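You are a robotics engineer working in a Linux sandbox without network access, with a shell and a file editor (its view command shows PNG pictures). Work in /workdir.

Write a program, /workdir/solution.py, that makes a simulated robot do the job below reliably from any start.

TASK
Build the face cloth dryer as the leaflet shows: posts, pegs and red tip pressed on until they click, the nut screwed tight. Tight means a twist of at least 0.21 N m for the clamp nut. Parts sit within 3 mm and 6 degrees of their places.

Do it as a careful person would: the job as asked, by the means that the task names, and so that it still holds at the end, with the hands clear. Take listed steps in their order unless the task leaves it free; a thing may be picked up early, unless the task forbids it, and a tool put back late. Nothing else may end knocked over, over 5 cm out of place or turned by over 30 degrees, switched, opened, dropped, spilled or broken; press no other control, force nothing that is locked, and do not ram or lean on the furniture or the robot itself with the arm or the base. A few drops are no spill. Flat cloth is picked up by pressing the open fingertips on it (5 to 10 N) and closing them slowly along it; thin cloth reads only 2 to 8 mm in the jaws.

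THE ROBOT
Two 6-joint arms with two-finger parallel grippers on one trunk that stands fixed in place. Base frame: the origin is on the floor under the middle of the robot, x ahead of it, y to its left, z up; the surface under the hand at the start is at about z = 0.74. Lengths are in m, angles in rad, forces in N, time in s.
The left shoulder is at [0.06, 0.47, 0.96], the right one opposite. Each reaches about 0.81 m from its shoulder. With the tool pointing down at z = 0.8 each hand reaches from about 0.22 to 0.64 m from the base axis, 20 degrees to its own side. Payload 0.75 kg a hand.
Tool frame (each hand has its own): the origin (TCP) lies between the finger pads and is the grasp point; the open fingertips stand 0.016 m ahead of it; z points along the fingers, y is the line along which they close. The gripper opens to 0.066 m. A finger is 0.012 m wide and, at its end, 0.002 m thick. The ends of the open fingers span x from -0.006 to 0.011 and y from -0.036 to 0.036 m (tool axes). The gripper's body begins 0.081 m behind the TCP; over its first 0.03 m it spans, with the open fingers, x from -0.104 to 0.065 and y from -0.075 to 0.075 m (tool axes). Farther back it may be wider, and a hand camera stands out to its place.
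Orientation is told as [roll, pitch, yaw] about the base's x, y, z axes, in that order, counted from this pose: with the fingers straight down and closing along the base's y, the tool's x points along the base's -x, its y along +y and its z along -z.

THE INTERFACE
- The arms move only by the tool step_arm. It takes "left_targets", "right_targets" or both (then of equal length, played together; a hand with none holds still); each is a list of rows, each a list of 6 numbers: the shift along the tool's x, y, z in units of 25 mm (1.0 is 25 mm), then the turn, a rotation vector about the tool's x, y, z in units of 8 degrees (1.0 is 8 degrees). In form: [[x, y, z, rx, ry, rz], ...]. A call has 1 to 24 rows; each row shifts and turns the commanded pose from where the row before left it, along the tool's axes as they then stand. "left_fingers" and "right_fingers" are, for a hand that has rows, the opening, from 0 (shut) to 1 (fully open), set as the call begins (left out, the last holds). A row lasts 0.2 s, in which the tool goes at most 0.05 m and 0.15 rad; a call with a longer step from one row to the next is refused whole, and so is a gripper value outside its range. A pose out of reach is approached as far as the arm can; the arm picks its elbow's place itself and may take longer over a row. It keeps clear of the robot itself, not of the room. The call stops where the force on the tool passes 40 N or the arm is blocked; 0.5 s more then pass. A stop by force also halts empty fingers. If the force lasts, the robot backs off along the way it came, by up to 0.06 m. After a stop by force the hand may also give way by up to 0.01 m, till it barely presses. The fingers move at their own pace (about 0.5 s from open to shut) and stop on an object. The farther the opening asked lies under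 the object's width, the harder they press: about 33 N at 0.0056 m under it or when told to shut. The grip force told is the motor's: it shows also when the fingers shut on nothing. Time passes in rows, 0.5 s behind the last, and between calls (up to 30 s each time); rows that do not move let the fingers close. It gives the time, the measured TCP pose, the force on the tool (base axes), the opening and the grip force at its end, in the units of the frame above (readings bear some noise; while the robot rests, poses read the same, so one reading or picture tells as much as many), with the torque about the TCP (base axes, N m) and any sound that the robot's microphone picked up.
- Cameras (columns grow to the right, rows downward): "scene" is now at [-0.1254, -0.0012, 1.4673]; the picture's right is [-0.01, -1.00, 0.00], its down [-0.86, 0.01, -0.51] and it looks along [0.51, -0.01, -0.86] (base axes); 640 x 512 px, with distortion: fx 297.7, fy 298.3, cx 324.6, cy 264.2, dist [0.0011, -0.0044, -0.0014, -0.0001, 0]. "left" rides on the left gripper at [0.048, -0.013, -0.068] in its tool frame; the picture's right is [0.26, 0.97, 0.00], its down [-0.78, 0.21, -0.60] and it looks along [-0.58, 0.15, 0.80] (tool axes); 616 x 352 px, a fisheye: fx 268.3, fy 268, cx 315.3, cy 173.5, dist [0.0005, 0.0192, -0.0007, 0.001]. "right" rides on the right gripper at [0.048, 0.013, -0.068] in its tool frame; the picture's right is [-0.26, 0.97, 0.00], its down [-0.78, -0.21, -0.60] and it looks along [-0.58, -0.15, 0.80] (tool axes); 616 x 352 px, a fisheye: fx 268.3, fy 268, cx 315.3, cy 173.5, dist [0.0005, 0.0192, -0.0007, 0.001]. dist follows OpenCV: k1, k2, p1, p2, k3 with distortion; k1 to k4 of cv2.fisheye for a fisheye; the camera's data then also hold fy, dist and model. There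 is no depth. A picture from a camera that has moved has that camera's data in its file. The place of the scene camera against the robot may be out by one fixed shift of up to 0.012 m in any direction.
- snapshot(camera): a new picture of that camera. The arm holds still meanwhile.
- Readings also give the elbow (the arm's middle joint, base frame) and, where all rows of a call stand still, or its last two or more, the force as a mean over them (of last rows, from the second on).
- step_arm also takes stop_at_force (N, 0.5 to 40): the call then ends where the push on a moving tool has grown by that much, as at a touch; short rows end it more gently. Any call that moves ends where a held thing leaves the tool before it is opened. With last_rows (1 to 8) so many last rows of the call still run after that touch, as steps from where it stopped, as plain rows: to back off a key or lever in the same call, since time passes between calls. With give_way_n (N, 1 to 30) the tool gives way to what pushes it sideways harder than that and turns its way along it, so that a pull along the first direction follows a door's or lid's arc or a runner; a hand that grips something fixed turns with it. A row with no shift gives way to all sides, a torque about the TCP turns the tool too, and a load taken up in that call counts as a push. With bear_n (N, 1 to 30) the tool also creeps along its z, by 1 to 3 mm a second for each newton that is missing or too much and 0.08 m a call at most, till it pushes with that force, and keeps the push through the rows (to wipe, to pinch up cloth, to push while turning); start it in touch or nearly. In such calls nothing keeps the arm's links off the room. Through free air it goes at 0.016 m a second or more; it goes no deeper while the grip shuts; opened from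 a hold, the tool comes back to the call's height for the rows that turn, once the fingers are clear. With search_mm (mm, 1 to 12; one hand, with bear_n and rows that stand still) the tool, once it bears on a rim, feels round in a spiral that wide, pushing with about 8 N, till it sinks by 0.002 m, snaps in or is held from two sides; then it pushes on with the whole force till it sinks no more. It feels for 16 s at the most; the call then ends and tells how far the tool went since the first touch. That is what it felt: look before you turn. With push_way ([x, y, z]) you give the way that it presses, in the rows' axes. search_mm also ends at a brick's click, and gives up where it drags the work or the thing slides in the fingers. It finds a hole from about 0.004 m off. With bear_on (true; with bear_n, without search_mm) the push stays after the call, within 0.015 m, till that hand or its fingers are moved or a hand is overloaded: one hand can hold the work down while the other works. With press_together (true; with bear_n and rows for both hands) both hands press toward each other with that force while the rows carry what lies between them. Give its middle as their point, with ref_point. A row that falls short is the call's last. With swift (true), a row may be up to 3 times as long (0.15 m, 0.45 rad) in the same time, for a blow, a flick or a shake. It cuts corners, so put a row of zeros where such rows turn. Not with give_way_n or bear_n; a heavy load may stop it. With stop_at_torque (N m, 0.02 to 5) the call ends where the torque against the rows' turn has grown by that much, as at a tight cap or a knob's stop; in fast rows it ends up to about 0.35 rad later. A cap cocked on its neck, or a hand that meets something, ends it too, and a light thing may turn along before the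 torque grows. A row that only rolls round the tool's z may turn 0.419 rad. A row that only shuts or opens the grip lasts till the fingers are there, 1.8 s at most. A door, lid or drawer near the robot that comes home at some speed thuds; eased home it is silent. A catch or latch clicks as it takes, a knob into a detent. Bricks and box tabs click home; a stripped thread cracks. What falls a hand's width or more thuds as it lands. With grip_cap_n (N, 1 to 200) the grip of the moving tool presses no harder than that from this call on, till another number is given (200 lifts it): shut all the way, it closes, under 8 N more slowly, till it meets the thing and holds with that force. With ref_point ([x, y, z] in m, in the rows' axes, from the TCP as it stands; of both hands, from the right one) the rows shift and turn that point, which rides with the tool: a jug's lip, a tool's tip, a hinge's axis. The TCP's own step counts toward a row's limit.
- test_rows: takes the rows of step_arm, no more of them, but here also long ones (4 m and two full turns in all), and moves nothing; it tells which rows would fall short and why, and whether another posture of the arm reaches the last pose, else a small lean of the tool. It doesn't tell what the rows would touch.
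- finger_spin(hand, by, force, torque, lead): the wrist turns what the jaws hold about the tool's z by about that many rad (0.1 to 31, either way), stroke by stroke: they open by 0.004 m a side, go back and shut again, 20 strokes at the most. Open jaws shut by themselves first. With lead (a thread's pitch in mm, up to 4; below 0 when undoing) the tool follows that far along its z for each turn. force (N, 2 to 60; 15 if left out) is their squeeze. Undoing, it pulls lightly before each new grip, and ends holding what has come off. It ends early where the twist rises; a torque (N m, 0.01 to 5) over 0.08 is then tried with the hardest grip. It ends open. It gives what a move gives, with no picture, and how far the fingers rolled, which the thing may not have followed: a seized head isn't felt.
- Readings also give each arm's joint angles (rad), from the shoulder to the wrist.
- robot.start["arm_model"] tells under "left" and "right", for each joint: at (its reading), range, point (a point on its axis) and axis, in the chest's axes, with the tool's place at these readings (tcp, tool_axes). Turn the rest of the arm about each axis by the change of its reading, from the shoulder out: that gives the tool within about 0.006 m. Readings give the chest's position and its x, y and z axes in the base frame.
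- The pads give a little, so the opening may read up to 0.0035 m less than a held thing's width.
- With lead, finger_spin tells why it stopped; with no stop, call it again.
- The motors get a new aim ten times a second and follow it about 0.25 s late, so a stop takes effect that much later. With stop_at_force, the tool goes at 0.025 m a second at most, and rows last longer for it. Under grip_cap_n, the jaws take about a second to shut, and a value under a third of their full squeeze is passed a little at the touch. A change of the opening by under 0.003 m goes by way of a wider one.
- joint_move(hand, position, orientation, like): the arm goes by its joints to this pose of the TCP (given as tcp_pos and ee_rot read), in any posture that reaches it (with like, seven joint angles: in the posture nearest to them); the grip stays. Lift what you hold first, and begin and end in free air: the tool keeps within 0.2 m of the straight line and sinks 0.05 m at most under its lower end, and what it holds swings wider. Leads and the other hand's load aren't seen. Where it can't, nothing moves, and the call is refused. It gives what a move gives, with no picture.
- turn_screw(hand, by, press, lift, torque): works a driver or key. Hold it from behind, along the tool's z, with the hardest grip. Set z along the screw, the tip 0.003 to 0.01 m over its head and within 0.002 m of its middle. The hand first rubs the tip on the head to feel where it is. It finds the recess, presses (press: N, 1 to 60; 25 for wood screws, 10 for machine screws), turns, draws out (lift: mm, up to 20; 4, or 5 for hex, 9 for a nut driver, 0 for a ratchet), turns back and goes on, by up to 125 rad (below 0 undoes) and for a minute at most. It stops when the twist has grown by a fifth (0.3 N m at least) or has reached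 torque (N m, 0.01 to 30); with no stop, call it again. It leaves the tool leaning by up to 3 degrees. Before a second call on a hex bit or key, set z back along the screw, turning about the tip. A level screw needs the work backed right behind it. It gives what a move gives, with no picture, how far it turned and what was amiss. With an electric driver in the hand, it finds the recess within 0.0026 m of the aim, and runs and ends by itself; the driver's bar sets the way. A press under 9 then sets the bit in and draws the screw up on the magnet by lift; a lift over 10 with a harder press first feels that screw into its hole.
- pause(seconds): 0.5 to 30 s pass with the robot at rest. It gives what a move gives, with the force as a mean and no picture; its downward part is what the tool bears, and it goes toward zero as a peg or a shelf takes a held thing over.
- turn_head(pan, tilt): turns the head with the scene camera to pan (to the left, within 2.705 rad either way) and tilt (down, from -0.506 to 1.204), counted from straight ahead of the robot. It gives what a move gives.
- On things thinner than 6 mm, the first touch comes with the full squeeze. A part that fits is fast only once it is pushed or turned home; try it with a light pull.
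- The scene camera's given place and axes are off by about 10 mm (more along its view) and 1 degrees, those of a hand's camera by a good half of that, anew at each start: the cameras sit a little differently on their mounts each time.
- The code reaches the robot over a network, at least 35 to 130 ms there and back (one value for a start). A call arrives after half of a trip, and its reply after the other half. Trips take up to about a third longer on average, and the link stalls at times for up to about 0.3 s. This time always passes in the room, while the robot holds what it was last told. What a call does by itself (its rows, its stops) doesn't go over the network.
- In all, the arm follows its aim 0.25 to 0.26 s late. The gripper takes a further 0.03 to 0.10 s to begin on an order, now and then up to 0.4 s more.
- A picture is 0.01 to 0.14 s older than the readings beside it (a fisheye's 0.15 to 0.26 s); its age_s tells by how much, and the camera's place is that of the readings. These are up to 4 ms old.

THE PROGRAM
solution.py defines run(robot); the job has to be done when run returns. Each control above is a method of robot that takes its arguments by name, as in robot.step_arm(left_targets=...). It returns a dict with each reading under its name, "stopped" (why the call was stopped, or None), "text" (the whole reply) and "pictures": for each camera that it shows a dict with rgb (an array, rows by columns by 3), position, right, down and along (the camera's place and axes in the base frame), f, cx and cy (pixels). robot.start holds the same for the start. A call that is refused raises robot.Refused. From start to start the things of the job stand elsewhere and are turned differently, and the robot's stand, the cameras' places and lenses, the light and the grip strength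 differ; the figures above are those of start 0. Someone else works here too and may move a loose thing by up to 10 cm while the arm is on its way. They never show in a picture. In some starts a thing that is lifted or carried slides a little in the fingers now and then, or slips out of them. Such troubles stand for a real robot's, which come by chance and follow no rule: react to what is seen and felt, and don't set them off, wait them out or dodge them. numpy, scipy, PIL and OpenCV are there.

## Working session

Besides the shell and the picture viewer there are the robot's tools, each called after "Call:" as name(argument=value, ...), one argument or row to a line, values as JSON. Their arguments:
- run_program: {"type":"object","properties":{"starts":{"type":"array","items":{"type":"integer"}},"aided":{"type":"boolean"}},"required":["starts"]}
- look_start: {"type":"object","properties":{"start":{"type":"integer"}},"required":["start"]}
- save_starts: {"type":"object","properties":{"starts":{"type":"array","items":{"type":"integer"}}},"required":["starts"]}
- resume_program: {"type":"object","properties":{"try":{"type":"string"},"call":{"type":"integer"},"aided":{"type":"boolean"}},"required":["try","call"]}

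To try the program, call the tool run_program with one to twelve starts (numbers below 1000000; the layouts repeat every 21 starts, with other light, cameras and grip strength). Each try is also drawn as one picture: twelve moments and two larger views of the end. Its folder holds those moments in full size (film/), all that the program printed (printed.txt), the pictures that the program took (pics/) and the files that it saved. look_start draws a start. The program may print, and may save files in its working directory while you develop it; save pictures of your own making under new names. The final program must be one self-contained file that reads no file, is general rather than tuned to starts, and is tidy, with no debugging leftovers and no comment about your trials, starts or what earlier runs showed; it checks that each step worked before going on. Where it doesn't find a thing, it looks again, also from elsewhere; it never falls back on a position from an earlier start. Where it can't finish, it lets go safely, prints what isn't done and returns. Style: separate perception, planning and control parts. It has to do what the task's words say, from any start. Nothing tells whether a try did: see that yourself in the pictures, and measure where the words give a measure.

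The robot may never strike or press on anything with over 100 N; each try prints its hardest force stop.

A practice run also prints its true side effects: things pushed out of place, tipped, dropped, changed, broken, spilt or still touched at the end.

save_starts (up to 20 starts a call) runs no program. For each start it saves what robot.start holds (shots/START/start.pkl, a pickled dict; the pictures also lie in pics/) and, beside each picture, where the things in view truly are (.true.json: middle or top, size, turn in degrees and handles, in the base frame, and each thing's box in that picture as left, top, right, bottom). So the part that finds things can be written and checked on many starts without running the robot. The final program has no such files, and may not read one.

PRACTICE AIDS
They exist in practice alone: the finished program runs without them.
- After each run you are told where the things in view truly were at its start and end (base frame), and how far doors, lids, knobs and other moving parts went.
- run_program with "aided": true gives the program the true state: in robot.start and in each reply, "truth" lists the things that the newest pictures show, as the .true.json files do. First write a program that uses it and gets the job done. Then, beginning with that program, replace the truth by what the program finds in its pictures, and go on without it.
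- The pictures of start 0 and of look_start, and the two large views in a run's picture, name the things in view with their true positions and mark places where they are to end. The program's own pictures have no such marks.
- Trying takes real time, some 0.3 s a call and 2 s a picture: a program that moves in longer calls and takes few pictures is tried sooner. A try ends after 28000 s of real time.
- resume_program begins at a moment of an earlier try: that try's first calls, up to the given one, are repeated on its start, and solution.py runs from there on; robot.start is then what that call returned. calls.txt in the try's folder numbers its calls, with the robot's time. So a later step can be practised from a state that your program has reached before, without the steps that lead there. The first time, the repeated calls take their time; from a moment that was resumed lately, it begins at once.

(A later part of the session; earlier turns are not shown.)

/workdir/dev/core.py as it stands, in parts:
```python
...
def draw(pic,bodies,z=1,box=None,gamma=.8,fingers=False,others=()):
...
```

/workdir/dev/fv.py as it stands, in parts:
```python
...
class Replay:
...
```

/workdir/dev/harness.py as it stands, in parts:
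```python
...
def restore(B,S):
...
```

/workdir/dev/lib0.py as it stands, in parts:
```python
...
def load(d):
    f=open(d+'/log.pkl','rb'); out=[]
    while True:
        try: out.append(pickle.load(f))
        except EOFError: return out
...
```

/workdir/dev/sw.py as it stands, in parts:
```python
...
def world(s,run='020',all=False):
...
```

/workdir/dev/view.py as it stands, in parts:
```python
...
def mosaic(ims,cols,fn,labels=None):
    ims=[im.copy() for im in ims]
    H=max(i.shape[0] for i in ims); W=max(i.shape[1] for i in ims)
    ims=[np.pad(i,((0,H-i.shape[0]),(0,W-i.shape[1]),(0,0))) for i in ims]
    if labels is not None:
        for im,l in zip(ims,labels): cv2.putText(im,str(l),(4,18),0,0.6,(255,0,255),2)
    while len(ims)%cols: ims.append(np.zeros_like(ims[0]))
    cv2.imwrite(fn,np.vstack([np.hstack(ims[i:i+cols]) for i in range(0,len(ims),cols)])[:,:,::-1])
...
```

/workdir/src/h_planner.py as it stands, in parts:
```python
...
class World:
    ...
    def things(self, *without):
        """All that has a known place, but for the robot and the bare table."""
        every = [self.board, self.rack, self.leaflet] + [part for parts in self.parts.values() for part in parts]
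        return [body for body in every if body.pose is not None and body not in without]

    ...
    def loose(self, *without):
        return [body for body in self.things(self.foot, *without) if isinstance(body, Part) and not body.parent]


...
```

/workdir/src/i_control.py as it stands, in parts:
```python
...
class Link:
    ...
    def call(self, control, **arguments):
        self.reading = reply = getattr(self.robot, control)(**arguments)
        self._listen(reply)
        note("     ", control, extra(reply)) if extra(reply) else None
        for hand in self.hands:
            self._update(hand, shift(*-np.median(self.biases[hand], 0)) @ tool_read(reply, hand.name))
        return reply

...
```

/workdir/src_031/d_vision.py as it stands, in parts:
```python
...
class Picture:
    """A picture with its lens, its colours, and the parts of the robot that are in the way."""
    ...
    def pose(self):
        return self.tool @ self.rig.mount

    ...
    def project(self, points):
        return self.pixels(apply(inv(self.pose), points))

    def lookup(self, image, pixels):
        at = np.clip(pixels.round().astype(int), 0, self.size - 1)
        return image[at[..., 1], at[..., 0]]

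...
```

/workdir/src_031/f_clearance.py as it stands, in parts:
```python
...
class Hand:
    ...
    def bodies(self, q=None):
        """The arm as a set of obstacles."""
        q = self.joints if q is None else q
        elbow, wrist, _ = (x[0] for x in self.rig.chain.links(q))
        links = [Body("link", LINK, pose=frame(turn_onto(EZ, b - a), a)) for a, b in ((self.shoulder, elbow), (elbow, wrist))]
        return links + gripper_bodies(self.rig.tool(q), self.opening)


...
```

```bash
cd /workdir/src; cat j_scout.py e_search.py
```

```text
# ======================================================================
# Looking: taking pictures where they are needed, and keeping the world up to date
# ======================================================================

def held_doubt(hand):
    """How far a held part may lie from where it is thought to: it can slide on the pads and turn between them."""
    tool = hand.tool
    to_middle = about_origin(apply(tool, FINGERTIP) - hand.load.middle)
    return to_middle @ spread([3, 1, 3], [4, 8, 2.5], tool[:3, :3]) @ to_middle.T


def square_up(hand):
    """Lay the pads flat on a part that is held for joining, with its axis along or across them; tell the doubt that is left."""
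    part, closing, tip = hand.load, hand.tool[:3, 1], apply(hand.tool, FINGERTIP)
    axis = part.pose[:3, 2]
    along = abs(axis @ closing) > 0.7
    across = hand.tool[:3, 2] if along else unit(axis - closing * (axis @ closing))
    part.pose = frame(turn_onto(axis, closing * np.sign(axis @ closing) if along else across), tip) @ shift(*-tip) @ part.pose
    hand.grip, to_middle = inv(part.pose) @ hand.tool, about_origin(tip - part.middle)
    turns = [0.7, 8, 0.7 if along else 3]
    return to_middle @ spread([3, 0.7, 3], turns, np.c_[np.cross(closing, across), closing, across]) @ to_middle.T


class Scout:
    FAINT, SURE, PLAIN = 0.35, 0.45, 0.57

    def __init__(self, link, world, planner, mover, rng):
        self.link, self.world, self.planner, self.mover, self.rng = link, world, planner, mover, rng
        self.overview = None
        self.lenses = {hand: Picture(link.robot.start["pictures"][hand.name], hand.rig, hand.joints, WIDE_OPEN)
                       for hand in world.hands}

    def _layer(self, height):
        """An obstacle that stands for all that may lie on the table unseen."""
        return Body("unseen", slab_shape(0, 700, 0, 1500, -20, height), pose=self.world.table.pose)

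    def _corners(self):
        world = self.world
        return (np.array([world.front_edge - 0.01, world.table.pose[1, 3] + 0.02]),
                np.array([world.rack.middle[0] + 0.27, world.board.middle[1] + 0.3]))

    def survey(self):
        """Find the boards, learn the errors of both arms and their cameras, and find every part."""
        world = self.world
        for hand in world.hands:
            self.mover.travel(hand, hand.rest, WIDE_OPEN, [self._layer(150)], may_send_away=False)
        self.overview = self._find_furniture()
        pictures = self._tour(*self._corners(), 16)
        self._calibrate(pictures, self.overview)
        self._find(pictures, *self._corners())
        every = [body for body in world.things(world.leaflet) if body.colour]
        Fit(pictures, {body: spread(3, 5) if isinstance(body, Part) else spread([3, 3, 0.3], [0.1, 0.1, 1]) for body in every},
            world.things(*every), rigs=[hand.rig for hand in world.hands]).run((), (2, 1.5, 1.2))
        if self.missing():
            self._search(*self._corners(), 12)

    def _find_furniture(self):
        world = self.world
        for pan, tilt in ((-0.1, 0.95), (-0.1, 0.8), (0.1, 1.05)):
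            self.link.call("turn_head", pan=pan, tilt=tilt)
            picture = self.link.scene_picture()
            balance_white(picture.rig, [picture], world.height)
            boards = self._boards_in(picture)
            if not boards:
                continue
            world.board.pose, world.rack.pose = (board.pose for board in boards)
            world.leaflet.pose = find_leaflet(picture, world.leaflet.shape, world.height, world.rack.pose)
            corner = self._table_corner([picture])
            if corner is not None and world.leaflet.pose is not None:
                world.set_table(corner @ shift(y=15 * MM))
                self._expect_posts()
                return picture
        raise Trouble("the table and its two boards are not to be seen")

    def _boards_in(self, picture):
        """Copies of the board and of the rack, placed where the picture shows them; none if it does not."""
        world = self.world
        boards = [body.moved(middle @ shift(*-body.shape.middle[:2]))
                  for body, middle in zip((world.board, world.rack), find_boards(picture, world.height) or ())]
        if boards:
            Fit([picture], {body: spread([12, 12, 0.5], [0.1, 0.1, 2]) for body in boards}, steady=True).run((8, 5, 3), (2, 1.5))
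        return boards

    def _table_corner(self, pictures):
        """The frame at the table's near right corner, or None."""
        x, y, z = *self.world.rack.pose[:2, 3], self.world.height
        front = find_table_edge(pictures, shift(x - 0.08, y, z), (-0.3, 0.6))
        side = find_table_edge(pictures, frame(rz(np.pi / 2), (x, y - 0.42, z)), (-0.4, 0.04))
        return None if front is None or side is None else front @ shift(y=apply(inv(front), side[:3, 3])[1])

    def _expect_posts(self):
        for name, y in (("short post", 0.0), ("threaded post", -60 * MM)):
            self.world.parts[name][0].pose = self.world.board.pose @ frame(rz(np.pi / 2), (0, y, 0))

    def _tour(self, low, high, count):
        """Pictures of a stretch of the table, from the hands that hold nothing."""
        world, unseen = self.world, [self._layer(55)]
        hands = [hand for hand in world.hands if not hand.load]
        cells = grid([*low, world.height], [*high, world.height], max(np.max(high - low) / 45, 0.01)).reshape(-1, 3)
        pictures = []
        for hand, postures in self.planner.survey_views(hands, self.lenses, cells, count, world.obstacles() + unseen).items():
            for q in postures:
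                try:
                    self.mover.make_room(hand, [q])
                    self.mover.travel(hand, q, WIDE_OPEN, unseen)
                    pictures.append(self.link.picture(hand))
                except Trouble as trouble:
                    print("a view is left out:", trouble)
            if postures:
                self.mover.rest(hand)
        return pictures

    def _calibrate(self, pictures, overview):
        """Fit the rigs to the fingers and the boards, then the other fixed things to the pictures."""
        world, rigs = self.world, [hand.rig for hand in self.world.hands]
        for rig in rigs:
            own = [picture for picture in pictures if picture.rig is rig]
            balance_white(rig, own, world.height)
            Fit(own[:4], {}, rigs=[rig], steady=True).run((40, 25, 15, 8), (4, 3, 2))
            for picture in own:
                picture.refresh()
            balance_white(rig, own, world.height)
        boards = {body: spread([15, 15, 0.3], [0.1, 0.1, 2]) for body in (world.board, world.rack)}
        Fit(pictures, boards, rigs=rigs).run((50, 35, 20, 12, 8, 5), (4, 3, 2, 1.5, 1.2))
        Fit(pictures, {world.leaflet: spread([20, 20, 0.5], [0.1, 0.1, 3])}, steady=True).run((25, 15, 8, 4), (3, 2))
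        Fit([overview], {body: spread(0.1, 0.01) for body in boards}, rigs=[overview.rig], steady=True).run((12, 8, 5, 3), (2, 1.5))
        corner = self._table_corner(pictures + [overview])
        if corner is not None:
            world.set_table(corner)
        self._expect_posts()
        for name in ("short post", "threaded post"):
            post = world.parts[name][0]
            Fit(best_pictures(pictures, post, 5), {post: spread([1.5, 1.5, 0.7], [1, 1, 2])}, world.things(post)).run()
        for lens in self.lenses.values():
            lens.refresh()

    def _find(self, pictures, low, high):
        """Look for all parts that have no known place."""
        world = self.world
        finder = Finder(pictures, world.things(), world.height, self.rng)
        for name in ("foot", "dish", "hub", "cover", "coupler", "red tip", "nut", "peg", "arm"):
            missing = [part for part in world.parts[name] if part.pose is None]
            if missing:
                near = np.maximum(low, [world.front_edge + 0.01, -9]) if missing[0].colour == "dark" else low
                finder.find(missing, near, high, upright=missing[0].kind.stands)

    def missing(self):
        return [part for parts in self.world.parts.values() for part in parts if part.pose is None]

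    def _search(self, low, high, count):
        """Look for the missing parts on a stretch of the table, from new viewpoints."""
        low, high = np.maximum(low, self._corners()[0]), np.minimum(high, self._corners()[1])
        if (high > low).all():
            note(" search", [part.name for part in self.missing()], low, high)
            self._find(self._tour(low, high, count), low, high)

    def _follow_dryer(self, picture):
        """If the dryer has been shifted, measure it anew."""
        world, foot = self.world, self.world.foot
        dryer, others = together(world.built()), world.things(*world.built())
        before = support([picture], dryer, others)[0]
        for far in (35, 8):
            Fit([picture], {dryer: spread([far, far, 0.3], [0.1, 0.1, 10])}, others, steady=True).lock_on(self.rng)
        note(" dryer", fmt(offset(dryer.pose, foot.pose)), before, support([picture], dryer, others))
        if np.abs(dryer.pose - foot.pose)[:3, 3].max() > 5 * MM and support([picture], dryer, others)[0] > max(before + 0.12, self.SURE):
            change = dryer.pose @ inv(foot.pose)
            for part in dryer.members:
                part.pose = change @ part.pose
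            world.foot_placed &= len(dryer.members) > 1

    def _follow_boards(self, picture):
        """If someone has moved a board, measure it anew, with all that lay on it."""
        world = self.world
        for board, seen in zip((world.board, world.rack), self._boards_in(picture)):
            change, others = seen.pose @ inv(board.pose), world.built()
            corners = apply(board.pose, board.shape.corners[-1])
            note(" board", board.name, np.abs(apply(change, corners) - corners).max(), support([picture], seen, others), support([picture], board, others))
            if np.abs(apply(change, corners) - corners).max() < 12 * MM or (
                    support([picture], seen, others)[0] < support([picture], board, others)[0] + 0.1):
                continue
            lying = world.loose(*(hand.load for hand in world.hands))
            riders = [part for part in lying if ground_at(part.middle[None], [board], 0.0)[0]]
            for body in [board] + riders:
                body.pose = change @ body.pose
            low, high = board.middle[:2] - 0.22, board.middle[:2] + 0.22
            pictures = self._tour(np.maximum(low, self._corners()[0]), high, 10)
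            Fit(pictures, {board: spread([8, 8, 0.3], [0.1, 0.1, 1.5])}, steady=True).run((20, 12, 8, 5), (3, 2, 1.5, 1.2))
            for part in riders:
                part.pose = board.pose @ inv(seen.pose) @ part.pose
            for part in lying:
                if part.colour and (np.abs(part.middle - board.middle) < 0.21).all():
                    part.pose = None
            self._find(pictures, np.maximum(low, self._corners()[0]), high)

    def search_missing(self, wanted):
        """Look for parts that were just lost, first near by; and all over the table if none of the wanted name is at hand."""
        world = self.world
        lost = [part for part in self.missing() if part.last_seen is not None]
        if lost or world.foot.doubts or not any(hand.load for hand in world.hands):
            for hand in world.hands:
                self.mover.rest(hand)
            picture = self.link.scene_picture(self.overview.rig)
            if world.foot.pose is not None:
                self._follow_dryer(picture)
                world.foot.doubts = 0
            self._follow_boards(picture)
        for part in lost:
            if part.pose is None:
                self._search(part.last_seen[:2] - 0.14, part.last_seen[:2] + 0.14, 5)
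            part.last_seen = None
        spare = [part for part in world.parts[wanted] if part.pose is not None and not part.parent]
        if not spare or world.foot.pose is None or any(part.pose is None for part in lost):
            self._search(*self._corners(), 12)

    def measure(self, pictures, doubts, anchor=0, reconsider=False):
        """Fit bodies to the pictures, exactly so in one picture's frame; tell how well each is confirmed."""
        others = self.world.things(*(member for body in doubts for member in body.members))
        Fit(pictures, doubts, others, anchor=pictures[anchor], jitter=7).lock_on(self.rng).run((), (1.5, 1.2, 1.2))
        for body in doubts:
            if reconsider and body.shape.spine is not None:
                Judge(pictures, body, others).reconsider(body)
            if body.shape.symmetry == 6 and len(body.members) == 1:
                body.pose = body.pose @ frame(rz(turn_of_holes(pictures, body, others + list(doubts))))
        return [support(pictures, body, others + list(doubts))[0] for body in doubts]

    def measure_joined(self, pictures, part, guide):
        """Fit a part and the guide that it is in as one body, then each by itself within the joint's play."""
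        pair, relative = together(guide.members + [part]), inv(guide.pose) @ part.pose
        self.measure(pictures, {pair: spread(3, [1, 1, 3])})
        guide.pose, part.pose = pair.pose, pair.pose @ relative
        return self.measure(pictures, {part: spread([0.7, 0.7, 2.5], [2, 2, 3]), guide: spread([0.5, 0.5, 1.5], 0.3)})

    def measure_crown(self, pictures):
        """Measure the threaded post with all that it carries, which turns a little in its joints."""
        self.world.straighten()
        post = self.world.parts["threaded post"][0]
        crown = together(self.world.above(post))
        share, = self.measure(pictures, {crown: spread([3, 3, 2], [1, 1, 8])})
        note("  crown %.2f" % share, fmt(offset(crown.pose, post.pose)))
        if share > self.FAINT:
            self.world.correct(post, crown.pose)

    def watch(self, hand, points, eye, acting, postures):
        """Bring a hand to where it sees these points across the sight from an eye, clear of the acting hand in all those postures."""
        world = self.world
        sweep = [body for q in postures for body in acting.bodies(q)]
        blockers = acting.bodies(postures[0]) + [body for body in world.things(acting.load) if body.middle[2] > 0.8]
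        for depth in (0.1, 0.15, 0.25):
            q = self.planner.best_view(hand, points, blockers, world.obstacles() + sweep, eye, depth)
            try:
                if q is not None:
                    self.mover.travel(hand, q, WIDE_OPEN, may_send_away=False)
                    return True
            except Trouble as trouble:
                print("a view is left out:", trouble)
        return False


# ======================================================================
# Perception: finding things in pictures
# ======================================================================

def grid(low, high, spacing):
    axes = [np.arange(a, b + spacing / 2, spacing) for a, b in zip(low, high)]
< truncated lines 267-290 >
...des)
    tint = np.log(shades[:, [0, 2]] / shades[:, 1:2])
    plain = (np.abs(tint - [-0.05, -0.1]) < [0.35, 0.25]).all(1)
    plain &= shades[:, 1] > 0.6 * np.percentile(shades[plain, 1], 80)
    plain &= np.abs(tint[:, 0] - np.percentile(tint[plain, 0], 30)) < 0.03
    rig.white = np.median(shades[plain], 0)
    for picture in pictures:
        picture.refresh()


def covered(picture, bodies, grow=2):
    """The mask of all that these bodies take up in the picture; of a board, only its sockets count."""
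    mask = np.zeros(picture.clear.shape, np.uint8)
    to_camera = inv(picture.pose)
    for body in bodies:
        for skin in body.shape.coarse_skins[:-1 if body.colour == "wood" else None]:
            seen = apply(to_camera @ body.pose, skin)
            seen = seen[seen[:, 2] > 0.1 * np.linalg.norm(seen, axis=1)]
            if len(seen) > 2:
                cv2.fillConvexPoly(mask, cv2.convexHull(picture.pixels(seen).round().astype(np.int32)), 1)
    return cv2.dilate(mask, np.ones((2 * grow + 1,) * 2, np.uint8)) > 0


class Judge:
    """Rates rival poses of a body by how much of its colour they cover and how many edges they match."""

    def __init__(self, pictures, body, others):
        self.pictures, self.others, self.gains = pictures, [other for other in others if other is not body], []
        near = [other for other in self.others if np.linalg.norm(other.middle - body.middle) < 0.25]
        for picture in pictures if body.colour else ():
            shows = picture.colour(body.colour)
            alike = covered(picture, [other for other in near if other.colour == body.colour], 0)
            before = covered(picture, [other for other in in_the_way(picture, body, near) if not behind(picture, other, body)])
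            self.gains.append((picture, (shows * ~alike - (1 - shows) * ~before) * picture.clear))

    def coverage(self, trials):
        totals = np.array([sum(gain[covered(picture, [trial], 0)].sum() for picture, gain in self.gains) for trial in trials])
        return totals / max(totals.max(), 1)

    def merits(self, trials):
        return self.coverage(trials) + [support(self.pictures, trial, self.others)[0] for trial in trials]

    def reconsider(self, body):
        """Give the body that one of its lookalike poses which explains the pictures best."""
        trials = [body.moved(body.pose @ change) for change in body.shape.lookalikes]
        best = trials[:1] + [trials[1 + i] for i in np.argsort(-self.coverage(trials)[1:])[:3]]
        for trial in best[1:]:
            Fit(self.pictures, {trial: spread(3, 8)}, self.others, steady=True).run((), (3, 2, 1.5, 1.2))
        body.pose = best[np.argmax(self.merits(best) + 0.03 * np.eye(len(best))[0])].pose


def behind(picture, body, other):
    eye = picture.pose[:3, 3]
    return np.linalg.norm(body.middle - eye) > np.linalg.norm(other.middle - eye) + body.shape.radius


def find_boards(picture, table, size=(317 * MM, 266 * MM), cell=4 * MM):
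    """Frames at the middles of the two wooden boards, the left one first; None if not both show."""
    peaks = []
    plane = grid([-0.45, -0.9, 0], [0.45, 0.9, 0], cell)[:, :, 0]
    inner, outer = (tuple(int((side + grown) / cell) | 1 for side in size[::-1]) for grown in (0, 0.04))
    for yaw in np.arange(-30, 31, 1.5) * DEG:
        points = apply(frame(rz(yaw), (0.55, 0, table + 8 * MM)), plane)
        pixels = picture.project(points.reshape(-1, 3)).reshape(*plane.shape[:2], 2)
        gain = (picture.lookup(picture.colour("wood"), pixels) - picture.lookup(picture.colour("table"), pixels))
        gain = gain * picture.lookup(picture.clear, pixels)
        within, around = (cv2.boxFilter(gain, -1, box, normalize=False) for box in (inner, outer))
        score = within / np.prod(inner) - (around - within) / (np.prod(outer) - np.prod(inner))
        for _ in range(2):
            best = np.unravel_index(score.argmax(), score.shape)
            peaks.append((score[best], frame(rz(yaw), points[best])))
            score[:, max(best[1] - inner[0], 0):best[1] + inner[0]] = -1
    peaks.sort(key=lambda peak: -peak[0])
    second = next(peak for peak in peaks if np.linalg.norm((peak[1] - peaks[0][1])[:3, 3]) > size[1])
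    return sorted([peaks[0][1], second[1]], key=lambda T: -T[1, 3]) if second[0] > 0.6 else None


def find_leaflet(picture, shape, table, rack):
    """The pose behind the rack at which the card's face best covers white, with bare table round it."""
    _, y1, z1 = shape.high
    slope = shape.corners[0][shape.corners[0][:, 2].argmax(), 0] / z1
    face = np.array([[z * slope, y, z] for z in np.linspace(0.01, z1 / 2, 5) for y in np.linspace(0.01 - y1, y1 - 0.01, 15)])
    around = np.array([[-0.012, y, 0] for y in np.linspace(-y1, y1, 20)] +
                      [[x, side * (y1 + 0.03), 0] for x in np.linspace(0, 0.06, 5) for side in (1, -1)])
    white, places = picture.colour("white"), grid([0.3, -0.2, 0], [0.5, 0.08, 0], 6 * MM).reshape(-1, 3)
    places = places + [*rack[:2, 3], table]
    best = (0, None)
    for yaw in np.arange(-14, 15, 2) * DEG:
        share = [picture.lookup(white, picture.project((places[:, None] + probes @ rz(yaw).T).reshape(-1, 3)))
                 .reshape(len(places), -1).mean(1) for probes in (face, around)]
        score = share[0] - 0.5 * share[1]
        if score.max() > best[0]:
            best = (score.max(), frame(rz(yaw), places[score.argmax()]))
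    return best[1]


def find_table_edge(pictures, guess, span):
    """A frame on the table's edge, with its x pointing into the table, from one that is roughly so."""
    plane = grid([-0.1, span[0], 0], [0.1, span[1], 0], 2 * MM)[:, ::10, 0]
    shows, sees = np.zeros(plane.shape[:2]), np.full(plane.shape[:2], 1e-3)
    for picture in pictures:
        pixels = picture.project(apply(guess, plane.reshape(-1, 3))).reshape(*plane.shape[:2], 2)
        shade = picture.lookup(picture.luma_chroma[..., 0], pixels) / picture.rig.white.mean()
        sees += picture.lookup(picture.clear, pixels)
        shows += picture.lookup(picture.clear, pixels) * ramp(shade, 0.4, 0.7)
    total = np.cumsum(shows / sees, 0)
    step = (total[16:] - 2 * total[8:-8] + total[:-16]) / 8 * (sees[:-16] > 0.5)
    x, y, _ = plane[step.argmax(0) + 8, np.arange(plane.shape[1])][step.max(0) > 0.4].T
    if len(x) < 6:
        return None
    slope = theilslopes(x, y)[0]
    return guess @ frame(rz(-slope), (np.median(x - slope * y), 0, 0))


class Finder:
    """Finds loose things of one shape and colour in a few pictures.

    The pictures vote on which cells of space hold the colour, poses are tried against these cells,
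    and the best ones are fitted to the edges in the pictures, which confirm them or not.
    """

    CELL = 1.5 * MM
    LIKELY, CERTAIN = 0.5, 0.65

    def __init__(self, pictures, known, table, rng):
        self.pictures, self.known, self.table, self.rng = pictures, list(known), table, rng

    def _weights(self, picture, points, pixels):
        return picture.lookup(self._free[picture], pixels) * ramp(np.linalg.norm(points - picture.pose[:3, 3], axis=1), 0.75, 0.25)

    def _votes(self, colour, points, pictures):
        shows, sees = np.zeros(len(points)), np.zeros(len(points))
        for picture in pictures:
            pixels = picture.project(points)
            weight = self._weights(picture, points, pixels)
            sees += weight
            shows += weight * picture.lookup(picture.colour(colour), pixels)
        return (shows / (sees + 0.15)) ** 2

    def _patches(self, colour, low, high):
        """Boxes on the table over which the colour shows, the largest first."""
        plane = grid([*low, 0], [*high, 0], 4 * MM)[:, :, 0]
        layers = [self._votes(colour, plane.reshape(-1, 3) + EZ * (self.table + height * MM), self.pictures)
                  for height in (6, 16, 28)]
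        marked = (np.max(layers, 0).reshape(plane.shape[:2]) > 0.4).astype(np.uint8)
        count, labels = cv2.connectedComponents(cv2.dilate(marked, np.ones((5, 5), np.uint8)))
        patches = [plane[(labels == i) & (marked > 0)] for i in range(1, count)]
        return sorted((patch for patch in patches if len(patch) > 4), key=len, reverse=True)

    def _guesses(self, body, patch, upright):
        """The few distinct poses that best fill the patch's cells."""
        shape, rng = body.shape, self.rng
        cell = max(self.CELL, shape.radius / 25)
        low = np.r_[patch.min(0)[:2] - 0.02, self.table - 0.015]
        cells = grid(low, np.r_[patch.max(0)[:2] + 0.02, self.table + 0.07], cell)
        patch = patch + EZ * self.table
        pictures = sorted(self.pictures, key=lambda p: -self._weights(p, patch, p.project(patch)).sum())[:6]
        coarse = self._votes(body.colour, cells[::2, ::2, ::2].reshape(-1, 3), pictures) > 0.1
        near = binary_dilation(coarse.reshape(cells[::2, ::2, ::2].shape[:3]))
        near = near[np.ix_(*(np.arange(n) // 2 for n in cells.shape[:3]))]
        filled = np.zeros(near.shape)
        filled[near] = self._votes(body.colour, cells[near], pictures)
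        filled[[0, -1]] = filled[:, [0, -1]] = filled[:, :, [0, -1]] = 0
        seeds = cells[(filled > 0.4) & (cells[..., 2] > self.table) & (cells[..., 2] < self.table + 0.05)]
        if len(seeds) < 5:
            return []
        inner, shell = shape.probes
        probes, ground = np.vstack([inner, shell]), ground_at(cells[:, :, 0], self.known, self.table)
        worth = np.r_[np.full(len(inner), 1 / len(inner)), np.full(len(shell), -0.5 / len(shell))]

        def score(R, p):
            if len(p) > 2000:
                return np.concatenate([score(R[i:i + 2000], p[i:i + 2000]) for i in range(0, len(p), 2000)])
            at = probes @ R.transpose(0, 2, 1) + p[:, None]
            i, j, k = np.clip(((at - low) / cell + 0.5).astype(int), 0, np.array(filled.shape) - 1).transpose(2, 0, 1)
            lowest = (at[..., 2] - ground[i, j])[:, :len(inner)].min(1)
            astray = 0.3 * ramp(lowest, 0, -6 * MM) + 0.2 * ramp(lowest, 5 * MM, 20 * MM) + 3 * (p[:, 2] - self.table - 0.015)
            astray = astray + upright * (ramp(R[:, 2, 2], 0.95, 0.8) + 0.1 * ramp(R[:, 2, 2], 1, 0.95) ** 0.5)
            return filled[i, j, k] @ worth - astray

        count = 4000 if upright else 30000
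        rests = shape.rests[:1] if upright else shape.rests
        R = rotations(rng.uniform(-np.pi, np.pi, (count, 1)) * EZ) @ rests[rng.integers(len(rests), size=count)]
        R = rotations(rng.normal(size=(count, 3)) * rng.choice([0, 0.1, 0.3], (count, 1))) @ R
        p = seeds[rng.integers(len(seeds), size=count)] - (R @ inner[rng.integers(len(inner), size=count), :, None])[..., 0]
        scores = score(R, p)
        for keep, size in ((500, 5), (350, 4), (250, 3), (180, 2), (120, 1.5), (90, 1), (70, 0.7)):
            keep //= 4 if upright else 1
            best = np.argsort(-scores)[:keep]
            steps = rng.normal(size=(keep, 24, 6)) * size * MM * (rng.random((keep, 24, 6)) < 0.5)
            steps[:, 0] = 0
            turns = (steps[..., 3:] * shape.turn_scale).reshape(-1, 3)
            R, p = R[best].repeat(24, 0) @ rotations(turns), p[best].repeat(24, 0) + steps[..., :3].reshape(-1, 3)
            scores = score(R, p)
            winners = scores.reshape(keep, 24).argmax(1) + 24 * np.arange(keep)
            R, p, scores = R[winners], p[winners], scores[winners]
        guesses = []
        for i in np.argsort(-scores):
            pose = frame(R[i], p[i]) @ shift(*-shape.middle)
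            if scores[i] > max(0.3, scores.max() - 0.15) and all(shape.differs(pose, other) for other in guesses):
                guesses.append(pose)
        return guesses[:3]

    def _confirmed(self, body, guesses):
        """The best of the guesses once fitted to the edges, and the share of these that the pictures confirm."""
        trials = [body.moved(pose) for pose in guesses]
        pictures = best_pictures(self.pictures, trials[0], 4)
        judge, jitters = Judge(pictures, trials[0], self.known), [picture.jitter for picture in pictures]
        for trial in trials:
            Fit(pictures, {trial: spread(4, 5 if body.kind.stands else 8)}, self.known, steady=True).run((5, 3), (2.5, 2, 1.5, 1.2))
            judge.reconsider(trial)
        trials.append(body.moved(guesses[0]))
        Fit(pictures, {trials[-1]: spread(3, 5)}, self.known, steady=True).lock_on(self.rng).run((), (1.2,))
        best = trials[judge.merits(trials).argmax()]
        Fit(pictures, {best: spread(1, 2)}, self.known, jitter=3).run((), (2, 1.5, 1.2))
        share, count = support(pictures, best, self.known)
        for picture, jitter in zip(pictures, jitters):
            picture.jitter = jitter
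        return share * min(1, count / 40), best.pose

    def find(self, bodies, low, high, upright=False):
        """Give poses to as many of these like bodies as show between two corners."""
        waiting, weak, colour = list(bodies), [], bodies[0].colour
        self._free = {picture: picture.clear & ~covered(picture, picture.other_hands) for picture in self.pictures}
        self._mask(self.known, colour)
        patches = self._patches(colour, low, high)
        while patches and waiting:
            patch, body = patches.pop(0), waiting[0]
            guesses = self._guesses(body, patch, upright) if len(patch) * (4 * MM) ** 2 > 0.25 * body.shape.least_shadow else []
            share, pose = self._confirmed(body, guesses) if guesses else (0, None)
            if share < self.CERTAIN:
                weak.append((share, pose))
                continue
            self._take(waiting, pose)
            rest = patch[body.shape.distance(apply(inv(pose), np.c_[patch[:, :2], np.full(len(patch), body.middle[2])])) > 6 * MM]
            if len(rest) > 4:
                patches.insert(0, rest)
        for share, pose in sorted(weak, key=lambda trial: -trial[0]):
            if waiting and share > self.LIKELY:
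                self._take(waiting, pose)

    def _mask(self, bodies, colour):
        """Leave out the pixels that known bodies explain, or in which they may hide the colour."""
        for picture, free in self._free.items():
            free &= ~covered(picture, [body for body in bodies if body.colour in (colour, "white", None) or colour not in TINTS])
            free &= ~covered(picture, bodies, 1) | (picture.colour(colour) > 0.5)

    def _take(self, waiting, pose):
        body = waiting.pop(0)
        body.pose = pose
        self.known.append(body)
        self._mask([body], body.colour)


def best_pictures(pictures, body, count):
    """The pictures that show most of the body, and largest."""
    points = apply(body.pose, body.shape.probes[0] + body.shape.middle)
    worth = [p.lookup(p.clear, p.project(points)).mean() ** 2 / np.linalg.norm(p.pose[:3, 3] - body.middle)
             for p in pictures]
    return [pictures[i] for i in np.argsort(worth)[::-1][:count] if worth[i] > 0]
```

```bash
cd /workdir/runs/031_start36; ls | head -40; grep -n "search\|!!\|trying" notes.txt | cut -c1-220 | head -50; cat /workdir/dev/harness.py
```

```text
aims.pkl
calls.txt
ck_arm1.pkl
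ck_arm2.pkl
ck_arm3.pkl
ck_arm4.pkl
ck_arm5.pkl
ck_coupler1.pkl
ck_dish1.pkl
ck_foot.pkl
ck_hub1.pkl
ck_shortpost1.pkl
ck_survey.pkl
ck_threadedpost1.pkl
ck_trouble394.pkl
ck_trouble637.pkl
ck_trouble736.pkl
ck_trouble775.pkl
ck_trouble804.pkl
ck_trouble832.pkl
ck_trouble860.pkl
film
film.png
fits.pkl
log.pkl
n0
notes.txt
pics
printed.txt
solution.py
1:[51 88s 41c]  search ['arm', 'peg'] [ 0.293 -0.654] [0.778 0.54 ]
145:[394 688s 107c] !! trying again: the hub cannot be joined as it lies in the fingers
147:[394 688s 108c] !! trying again: the hub cannot be joined in this grip
149:[394 688s 110c] !! trying again: the hub cannot be joined in this grip
151:[394 688s 111c] !! trying again: the hub cannot be joined in this grip
290:[637 1088s 167c] !! trying again: the arm and the hub are not seen as expected
341:[736 1250s 182c] !! trying again: no arm is to be found
344:[741 1262s 183c]  search ['arm'] [ 0.293 -0.654] [0.778 0.54 ]
346:[775 1328s 185c] !! trying again: no arm is to be found
349:[776 1328s 185c]  search ['arm'] [ 0.293 -0.654] [0.778 0.54 ]
351:[804 1387s 188c] !! trying again: no arm is to be found
354:[805 1387s 188c]  search ['arm'] [ 0.293 -0.654] [0.778 0.54 ]
356:[832 1444s 191c] !! trying again: no arm is to be found
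359:[833 1444s 191c]  search ['arm'] [ 0.293 -0.654] [0.778 0.54 ]
361:[860 1497s 193c] !! trying again: no arm is to be found
362:[860 1497s 193c] !! not done: arm (1 to go), cover (1 to go), nut (1 to go), red tip (1 to go), peg (6 to go)
"""dev: runs the Builder with logging, checkpoints and resume"""
import sys; sys.path.insert(0,'/workdir/dev')
import os; os.environ['OPENBLAS_NUM_THREADS']='1'
import core, traceback
from core import *
cv2.setNumThreads(1)
class Counter(Log):
    n=0; B=None
    def __getattr__(s,name):
        f=Log.__getattr__(s,name)
        def g(**k):
            s.n+=1; r=f(**k)
            if s.B: pickle.dump((s.n,[(v.aim,v.aim_known) for v in s.B.servos.values()]),s._a); s._a.flush()
            return r
        return g
def state(B):
    W=B.world; parts=[p for ps in W.parts.values() for p in ps]
    return dict(parts=[(p.name,p.pose,parts.index(p.parent) if p.parent else None,p.seat,p.failures) for p in parts],flags=(W.surveyed,W.foot_placed),bias=[list(B.link.biases[h]) for h in W.hands],
        fix=[b.pose for b in (W.table,W.board,W.rack,W.leaflet)],edge=W.front_edge,
        hands=[(h.rig.nominal_mount,h.rig.chain.shoulder,h.rig.errors,h.rig.white,parts.index(h.load) if h.load else None,h.grip,h.width,B.servos[h].aim,B.servos[h].aim_known,h.joints,h.opening) for h in W.hands])
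def restore(B,S):
    W=B.world; parts=[p for ps in W.parts.values() for p in ps]
    for p,(n,T,par,seat,f) in zip(parts,S['parts']): p.pose,p.parent,p.seat,p.failures=T,None if par is None else parts[par],seat,f
    for b,T in zip((W.table,W.board,W.rack,W.leaflet),S['fix']): b.pose=T
    W.set_table(W.table.pose); W.surveyed,W.foot_placed=S.get('flags',(True,True))
    for h,b in zip(W.hands,S.get('bias',[])): B.link.biases[h]=list(b)
    for h,x in zip(W.hands,S['hands']):
        h.rig.nominal_mount,h.rig.chain.shoulder,h.rig.errors,h.rig.white,l,h.grip,h.width,B.servos[h].aim,B.servos[h].aim_known,h.joints,h.opening=x; h.load=None if l is None else parts[l]
        B.scout.lenses[h].refresh()
class Fake:
    Refused=Exception
    def __init__(s,start): s.start=start
def offline(d,tag):
    S=pickle.load(open(f'{d}/ck_{tag}.pkl','rb')); B=Builder(Fake(S['start'])); restore(B,S); return B
def begin(robot,ck=None):
    robot=Counter(robot); out=open('notes.txt','w',buffering=1)
    core.note=lambda *w:print('[%d %.0fs %.0fc]'%(robot.n,robot.last['time'],time.process_time()),*w,file=out)
    core.print=lambda *w,**k:core.note('!!',*w)
    S=ck and pickle.load(open(ck,'rb'))
    if S: robot.start=S['start']; robot.n=S['n']
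    open('n0','w').write(str(robot.n)); B=Builder(robot)
    if S: restore(B,S)
    robot.B=B; robot._a=open('aims.pkl','wb')
    def save(tag): pickle.dump(dict(state(B),start=robot.start,n=robot.n),open(f'ck_{tag}.pkl','wb')); core.note('CHECK',tag)
    B.save=save; fits=open('fits.pkl','wb'); m=B.scout.measure
    def measure(pictures,doubts,**k):
        before=state(B); r=m(pictures,doubts,**k); parts=[p for ps in B.world.parts.values() for p in ps]
        pickle.dump(dict(n=robot.n,before=before,after=state(B),doubts={parts.index(b.members[0]):c for b,c in doubts.items()},groups={parts.index(b.members[0]):([parts.index(m) for m in b.members],b.pose) for b in doubts if b not in parts},k=k,pics=[([h.rig for h in B.world.hands].index(p.rig),p.joints_read,p.opening,p.jitter) for p in pictures],r=r),fits); fits.flush(); return r
    B.scout.measure=measure
    return B
class Halt(BaseException): pass
def stages(robot,ck=None,until=None,limit=2600,skip=(),few=False):
    """run the job from a checkpoint, saving one after each step"""
    B=begin(robot,ck); W=B.world; step=B.next_step; core.STEPS[:]=[s for s in STEPS if s[0] not in skip]
    if few:
        core.STEPS[5]=('arm','hub',STEPS[5][2][::3]); o=W.open_steps
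        W.open_steps=lambda:[(n,q) for n,p in o() for q in [[x for x in p if n!='peg' or x[0].parent]] if q]
    def next_step():
        if B.link.reading['time']>limit: raise Halt('time')
        name='survey' if not W.surveyed else 'foot' if not W.foot_placed else W.open_steps()[0][0] if W.open_steps() else None
        try: r=step()
        except Trouble: B.save('trouble%d'%B.link.robot.n); raise
        if name:
            tag=name.replace(' ','')+(str(sum(p.parent is not None for p in W.parts[name])) if name not in ('survey','foot') else ''); B.save(tag)
            if tag==until: raise Halt('until')
        return r
    B.next_step=next_step
    try: B.build()
    except Halt as e: core.note('HALT',e)
    except Exception: core.note(traceback.format_exc()); print(traceback.format_exc()[-200:])
    print('open:',[(n,len(p)) for n,p in W.open_steps()][:2])
    return B
```

```bash
cd /workdir/dev; cat fv.py; cat pm.py; cat t108.py; python - <<'E'
import json
d=json.load(open('/workdir/shots/15/pics/000_scene.true.json'))
for t in (d if isinstance(d,list) else d.get('things',d)):
    print(t)
E
```

```text
"""usage: fv.py RUN n1 n2 ... [z=size] : draws the fits that ended at these call numbers"""
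from harness import *
def fits(d):
    f=open(d+'/fits.pkl','rb'); out=[]
    while True:
        try: out.append(pickle.load(f))
        except EOFError: return out
def rundir(r): return glob.glob('/workdir/runs/%s*'%r)[0]
class Replay:
    def __init__(s,r):
        s.d=rundir(r); s.L=load(s.d); s.F=fits(s.d)
        ck=glob.glob(s.d+'/ck_*.pkl'); st=s.L[0][2]
        n0=int(open(s.d+'/n0').read()) if os.path.exists(s.d+'/n0') else int(open(s.d+'/notes.txt').read().split()[0][1:])
        s.n0=n0; s.B=Builder(Fake(pickle.load(open('/workdir/shots/0/start.pkl','rb'))))
        s.parts=[p for ps in s.B.world.parts.values() for p in ps]
    def call(s,n): return s.L[n-s.n0]
    def fit(s,n,when='after'):
        f=next(f for f in s.F if f['n']==n); restore(s.B,f[when]); H=s.B.world.hands; pics=[]
        for h,q,op,jit in f['pics']:
            m=n
            while H[h].name not in s.call(m)[2].get('pictures',{}): m-=1
            p=Picture(s.call(m)[2]['pictures'][H[h].name],H[h].rig,q,op,H[h].other.bodies())
            if when=='after': p.jitter=jit
            pics.append(p)
        bodies=[s.parts[i] for i in f['doubts']]
        for k,i in enumerate(f['doubts']):
            if i in f.get('groups',{}):
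                bodies[k]=together([s.parts[m] for m in f['groups'][i][0]])
                if when=='after': bodies[k].pose=f['groups'][i][1]
        return f,pics,bodies
if __name__=='__main__':
    R=Replay(sys.argv[1]); o=dict(a.split('=') for a in sys.argv[2:] if '=' in a); ims=[];lab=[]
    for n in [int(a) for a in sys.argv[2:] if '=' not in a]:
        f,pics,bodies=R.fit(n,'before' if o.get('redo') else o.get('when','after'))
        if o.get('redo'):
            old=[b.pose for b in bodies]; t=time.time(); r=R.B.scout.measure(pics,dict(zip(bodies,f['doubts'].values())),**f['k'])
            print(n,np.round(f['r'],2),np.round(r,2),*[np.round(offset(b.pose,T)/([MM]*3+[DEG]*3),1) for b,T in zip(bodies,old)],'%.1fs'%(time.time()-t))
        for p in pics:
            box='auto'
            if 'w' in o:
                c=p.project(apply(bodies[0].pose,np.array(eval(o.get('at','[0,0,0]')))*MM)[None])[0].astype(int); w=int(o['w'])//2
                c=np.clip(c,w,p.size-w); box=(c[0]-w,c[1]-w,c[0]+w,c[1]+w)
            if o.get('full'): box=None
            ims.append(draw(p,[] if o.get('raw') else bodies,float(o.get('z',400)),box,gamma=float(o.get('g',.7)),others=R.B.world.things(*[m for b in bodies for m in b.members])+bodies)); lab.append(n)
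    mosaic(ims,int(o.get('c',4)),'/workdir/v/a.png',lab)
"""pm.py RUN n... [z= c=]: mosaic of saved pictures, cropped round yellow near the middle if y=1"""
import sys,glob,cv2,numpy as np
o=dict(a.split('=') for a in sys.argv[2:] if '=' in a); d=glob.glob('/workdir/runs/%s*'%sys.argv[1])[0]; z=float(o.get('z',.7)); c=int(o.get('c',3)); ims=[]
for n in [a for a in sys.argv[2:] if '=' not in a]:
    f=glob.glob('%s/pics/%03d_*.png'%(d,int(n)))[0]; im=cv2.imread(f); im=(255*(im/255.)**.75).astype(np.uint8)
    if 'box' in o: x0,y0,x1,y1=eval(o['box']); im=im[y0:y1,x0:x1]
    im=cv2.resize(im,None,fx=z,fy=z,interpolation=cv2.INTER_CUBIC); cv2.putText(im,f.split('/')[-1][:-4],(3,14),0,.5,(255,0,255),1); ims.append(im)
h,w=max(i.shape[0] for i in ims),max(i.shape[1] for i in ims); ims=[cv2.copyMakeBorder(i,0,h-i.shape[0],0,w-i.shape[1],0) for i in ims]; ims+=[ims[0]*0]*(-len(ims)%c)
cv2.imwrite('/workdir/v/a.png',np.vstack([np.hstack(ims[i:i+c]) for i in range(0,len(ims),c)]))
"""new crown+arm scheme against the logged peg joinings: t108.py RUN..."""
from fv import *
for run in sys.argv[1:]:
    R=Replay(run); B=R.B; W=B.world; core.note=lambda *a:None; names=[p.name for p in R.parts]; notes=open(R.d+'/notes.txt').read()
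    ns=[int(l.split()[0][1:]) for l in notes.splitlines() if 'crown' in l]; ends=[int(l.split()[0][1:]) for l in notes.splitlines() if 'RESULT peg' in l]
    for n0 in ns:
        n1=min([e for e in ends if e>n0],default=None)
        if n1 is None or any(n0<m<n1 for m in ns): continue
        seq=sorted({f['n'] for f in R.F if n0<=f['n']<=n1}); cur=None; out=[]
        for n in seq:
            fs=[f for f in R.F if f['n']==n]; last=fs[-1]; pi,ai=list(last['doubts'])[:2]
            restore(B,last['after']); peg,arm=R.parts[pi],R.parts[ai]; arm.pose=last['groups'][ai][1] if ai in last['groups'] else arm.pose
            old=offset(inv(arm.pose@STEPS[-1][2][0])@peg.pose,np.eye(4))
            f,P,_=R.fit(n,'before'); hand=W.hands[f['pics'][0][0]]
            if cur:
                for p,T in zip(R.parts,cur[0]):
                    if p.parent or p.name=='foot': p.pose=T
                if hand.load: hand.grip=cur[1]; peg.pose=hand.tool@inv(hand.grip)
            J=Joining.__new__(Joining); J.builder,J.hand,J.part,J.kind,J.world,J.parent,J.seat,J.watched,J.aside=B,hand,peg,peg.kind,W,arm,STEPS[-1][2][0],len(P)>1,np.zeros(2)
            B.scout.measure_crown(P)
            if hand.load: ok=J.find(P); w=hand.width
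            else: peg.pose=J.home@shift(z=.001); ok=J.look(P,[spread([2,2,4],[2,2,4])])
            cur=([p.pose for p in R.parts],hand.grip)
            out.append('%s%s'%(np.round((J.astray()-old)[:3]/MM,1) if hand.load else 'end %s old %s'%(np.round(J.astray()[:3]/MM,1),np.round(old[:3]/MM,1)),'' if ok else '!'))
        print(run,n0,'w%.0f'%(w/MM),*out,flush=True)
{'name': 'dryer foot', 'centre': [0.585, -0.027, 0.758], 'size': [0.17, 0.17, 0.036], 'yaw': -80.0, 'tilt': 0, 'foot_top_z': [0.74, 0.776], 'box': [287, 195, 344, 238]}
{'name': 'drip dish', 'centre': [0.619, 0.375, 0.757], 'size': [0.14, 0.14, 0.018], 'yaw': 84.0, 'tilt': 6, 'foot_top_z': [0.739, 0.774], 'box': [155, 194, 204, 232]}
{'name': 'arm hub', 'centre': [0.643, 0.232, 0.766], 'size': [0.084, 0.084, 0.036], 'yaw': -86.0, 'tilt': 0, 'foot_top_z': [0.748, 0.784], 'box': [214, 191, 243, 216]}
{'name': 'dryer arm', 'centre': [0.47, -0.379, 0.753], 'size': [0.106, 0.01, 0.037], 'yaw': 177.0, 'tilt': 90, 'foot_top_z': [0.748, 0.758], 'box': [435, 220, 449, 251]}
{'name': 'dryer arm', 'centre': [0.504, -0.47, 0.753], 'size': [0.106, 0.01, 0.037], 'yaw': -4.0, 'tilt': 90, 'foot_top_z': [0.748, 0.758], 'box': [465, 210, 478, 239]}
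{'name': 'dryer arm', 'centre': [0.678, -0.243, 0.745], 'size': [0.106, 0.01, 0.037], 'yaw': 104.0, 'tilt': 90, 'foot_top_z': [0.74, 0.75], 'box': [365, 184, 399, 195]}
{'name': 'dryer arm', 'centre': [0.379, -0.256, 0.766], 'size': [0.106, 0.01, 0.037], 'yaw': 92.0, 'tilt': 1, 'foot_top_z': [0.747, 0.785], 'box': [388, 256, 429, 265]}
{'name': 'dryer arm', 'centre': [0.441, -0.266, 0.766], 'size': [0.106, 0.01, 0.037], 'yaw': 45.0, 'tilt': 1, 'foot_top_z': [0.747, 0.785], 'box': [389, 229, 425, 257]}
{'name': 'dryer arm', 'centre': [0.691, -0.379, 0.745], 'size': [0.106, 0.01, 0.037], 'yaw': -81.0, 'tilt': 90, 'foot_top_z': [0.74, 0.75], 'box': [405, 181, 437, 190]}
{'name': 'hub cover', 'centre': [0.351, 0.213, 0.756], 'size': [0.08, 0.08, 0.016], 'yaw': -69.0, 'tilt': 12, 'foot_top_z': [0.738, 0.774], 'box': [211, 271, 243, 301]}
{'name': 'short post', 'centre': [0.468, 0.335, 0.814], 'size': [0.019, 0.022, 0.133], 'yaw': -90.0, 'tilt': 0, 'foot_top_z': [0.748, 0.881], 'box': [164, 218, 187, 252]}
{'name': 'post coupler', 'centre': [0.433, 0.043, 0.759], 'size': [0.036, 0.036, 0.038], 'yaw': 167.0, 'tilt': 0, 'foot_top_z': [0.74, 0.778], 'box': [286, 246, 300, 263]}
{'name': 'threaded post', 'centre': [0.468, 0.275, 0.829], 'size': [0.019, 0.022, 0.162], 'yaw': -90.0, 'tilt': 0, 'foot_top_z': [0.748, 0.91], 'box': [187, 208, 210, 252]}
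{'name': 'hanging peg', 'centre': [0.425, -0.118, 0.747], 'size': [0.031, 0.015, 0.064], 'yaw': 150.0, 'tilt': 90, 'foot_top_z': [0.738, 0.756], 'box': [340, 248, 363, 263]}
{'name': 'hanging peg', 'centre': [0.412, -0.174, 0.747], 'size': [0.031, 0.015, 0.064], 'yaw': 141.0, 'tilt': 90, 'foot_top_z': [0.738, 0.756], 'box': [360, 250, 384, 268]}
{'name': 'hanging peg', 'centre': [0.452, -0.334, 0.78], 'size': [0.031, 0.015, 0.064], 'yaw': 164.0, 'tilt': 0, 'foot_top_z': [0.748, 0.812], 'box': [426, 226, 436, 246]}
```

```bash
cd /workdir/dev; cat > t116.py <<'E'
"""survey pictures of a run: t116.py RUN ck n0 n1 x y z  -> crops round a point, with known bodies drawn"""
from fv import *
def pics_between(R,n0,n1):
    H=R.B.world.hands; out=[]
    for n in range(n0,n1+1):
        name,k,r=R.call(n)[:3]
        if name=='snapshot' and k['camera']!='scene':
            h=next(h for h in H if h.name==k['camera'])
            for g in H: g.joints=np.array(r[g.name+'_joint angles']); g.opening=r[g.name+'_opening']
            p=Picture(r['pictures'][h.name],h.rig,h.joints,h.opening,h.other.bodies()); p.n=n; out.append(p)
    return out
if __name__=='__main__':
    R=Replay(sys.argv[1]); restore(R.B,pickle.load(open(R.d+'/ck_%s.pkl'%sys.argv[2],'rb')))
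    P=pics_between(R,int(sys.argv[3]),int(sys.argv[4])); pt=np.array([float(a) for a in sys.argv[5:8]]); W=R.B.world
    for p in W.parts['arm']+W.parts['peg']: print(p.name,None if p.pose is None else (np.round(p.middle,3),np.round(p.pose[2,:3],2)),bool(p.parent))
    P=[p for p in P if p.lookup(p.clear,p.project(pt[None]))[0]>0]; P.sort(key=lambda p:np.linalg.norm(p.pose[:3,3]-pt)); ims=[]
    for p in P[:8]:
        w=int(0.09/np.linalg.norm(p.pose[:3,3]-pt)*268); c=np.clip(p.project(pt[None])[0].astype(int),w,p.size-w)
        ims.append(draw(p,[b for b in W.loose() if np.linalg.norm(b.middle-pt)<0.15],300,(c[0]-w,c[1]-w,c[0]+w,c[1]+w),gamma=.7,others=W.things()))
    mosaic(ims,4,'/workdir/v/a.png',[p.n for p in P[:8]])
E
grep -n "def picture" -A12 ../src/i_control.py; python t116.py 031_start36 survey 1 100 0.379 -0.256 0.766
```

```text
267:    def picture(self, hand):
268-        data = self._listen(self.robot.snapshot(camera=hand.name))["pictures"][hand.name]
269-        self._learn_bias(hand, data)
270-        return Picture(data, hand.rig, hand.joints, hand.opening, hand.other.bodies())
271-
272-    def scene_picture(self, rig=None):
273-        data = self._listen(self.robot.snapshot(camera="scene"))["pictures"]["scene"]
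274-        arms = [body for hand in self.hands for body in hand.bodies()]
275-        return Picture(data, rig or Rig(camera_frame(data)), other_hands=arms)
276-
277-
278-class Mover:
279-    """Takes the arms through free air, round the things and round each other."""Traceback (most recent call last):
  File "/workdir/dev/t116.py", line 14, in <module>
    P=pics_between(R,int(sys.argv[3]),int(sys.argv[4])); pt=np.array([float(a) for a in sys.argv[5:8]]); W=R.B.world
  File "/workdir/dev/t116.py", line 9, in pics_between
    for g in H: g.joints=np.array(r[g.name+'_joint angles']); g.opening=r[g.name+'_opening']
                                  ~^^^^^^^^^^^^^^^^^^^^^^^^
KeyError: 'left_joint angles'
```

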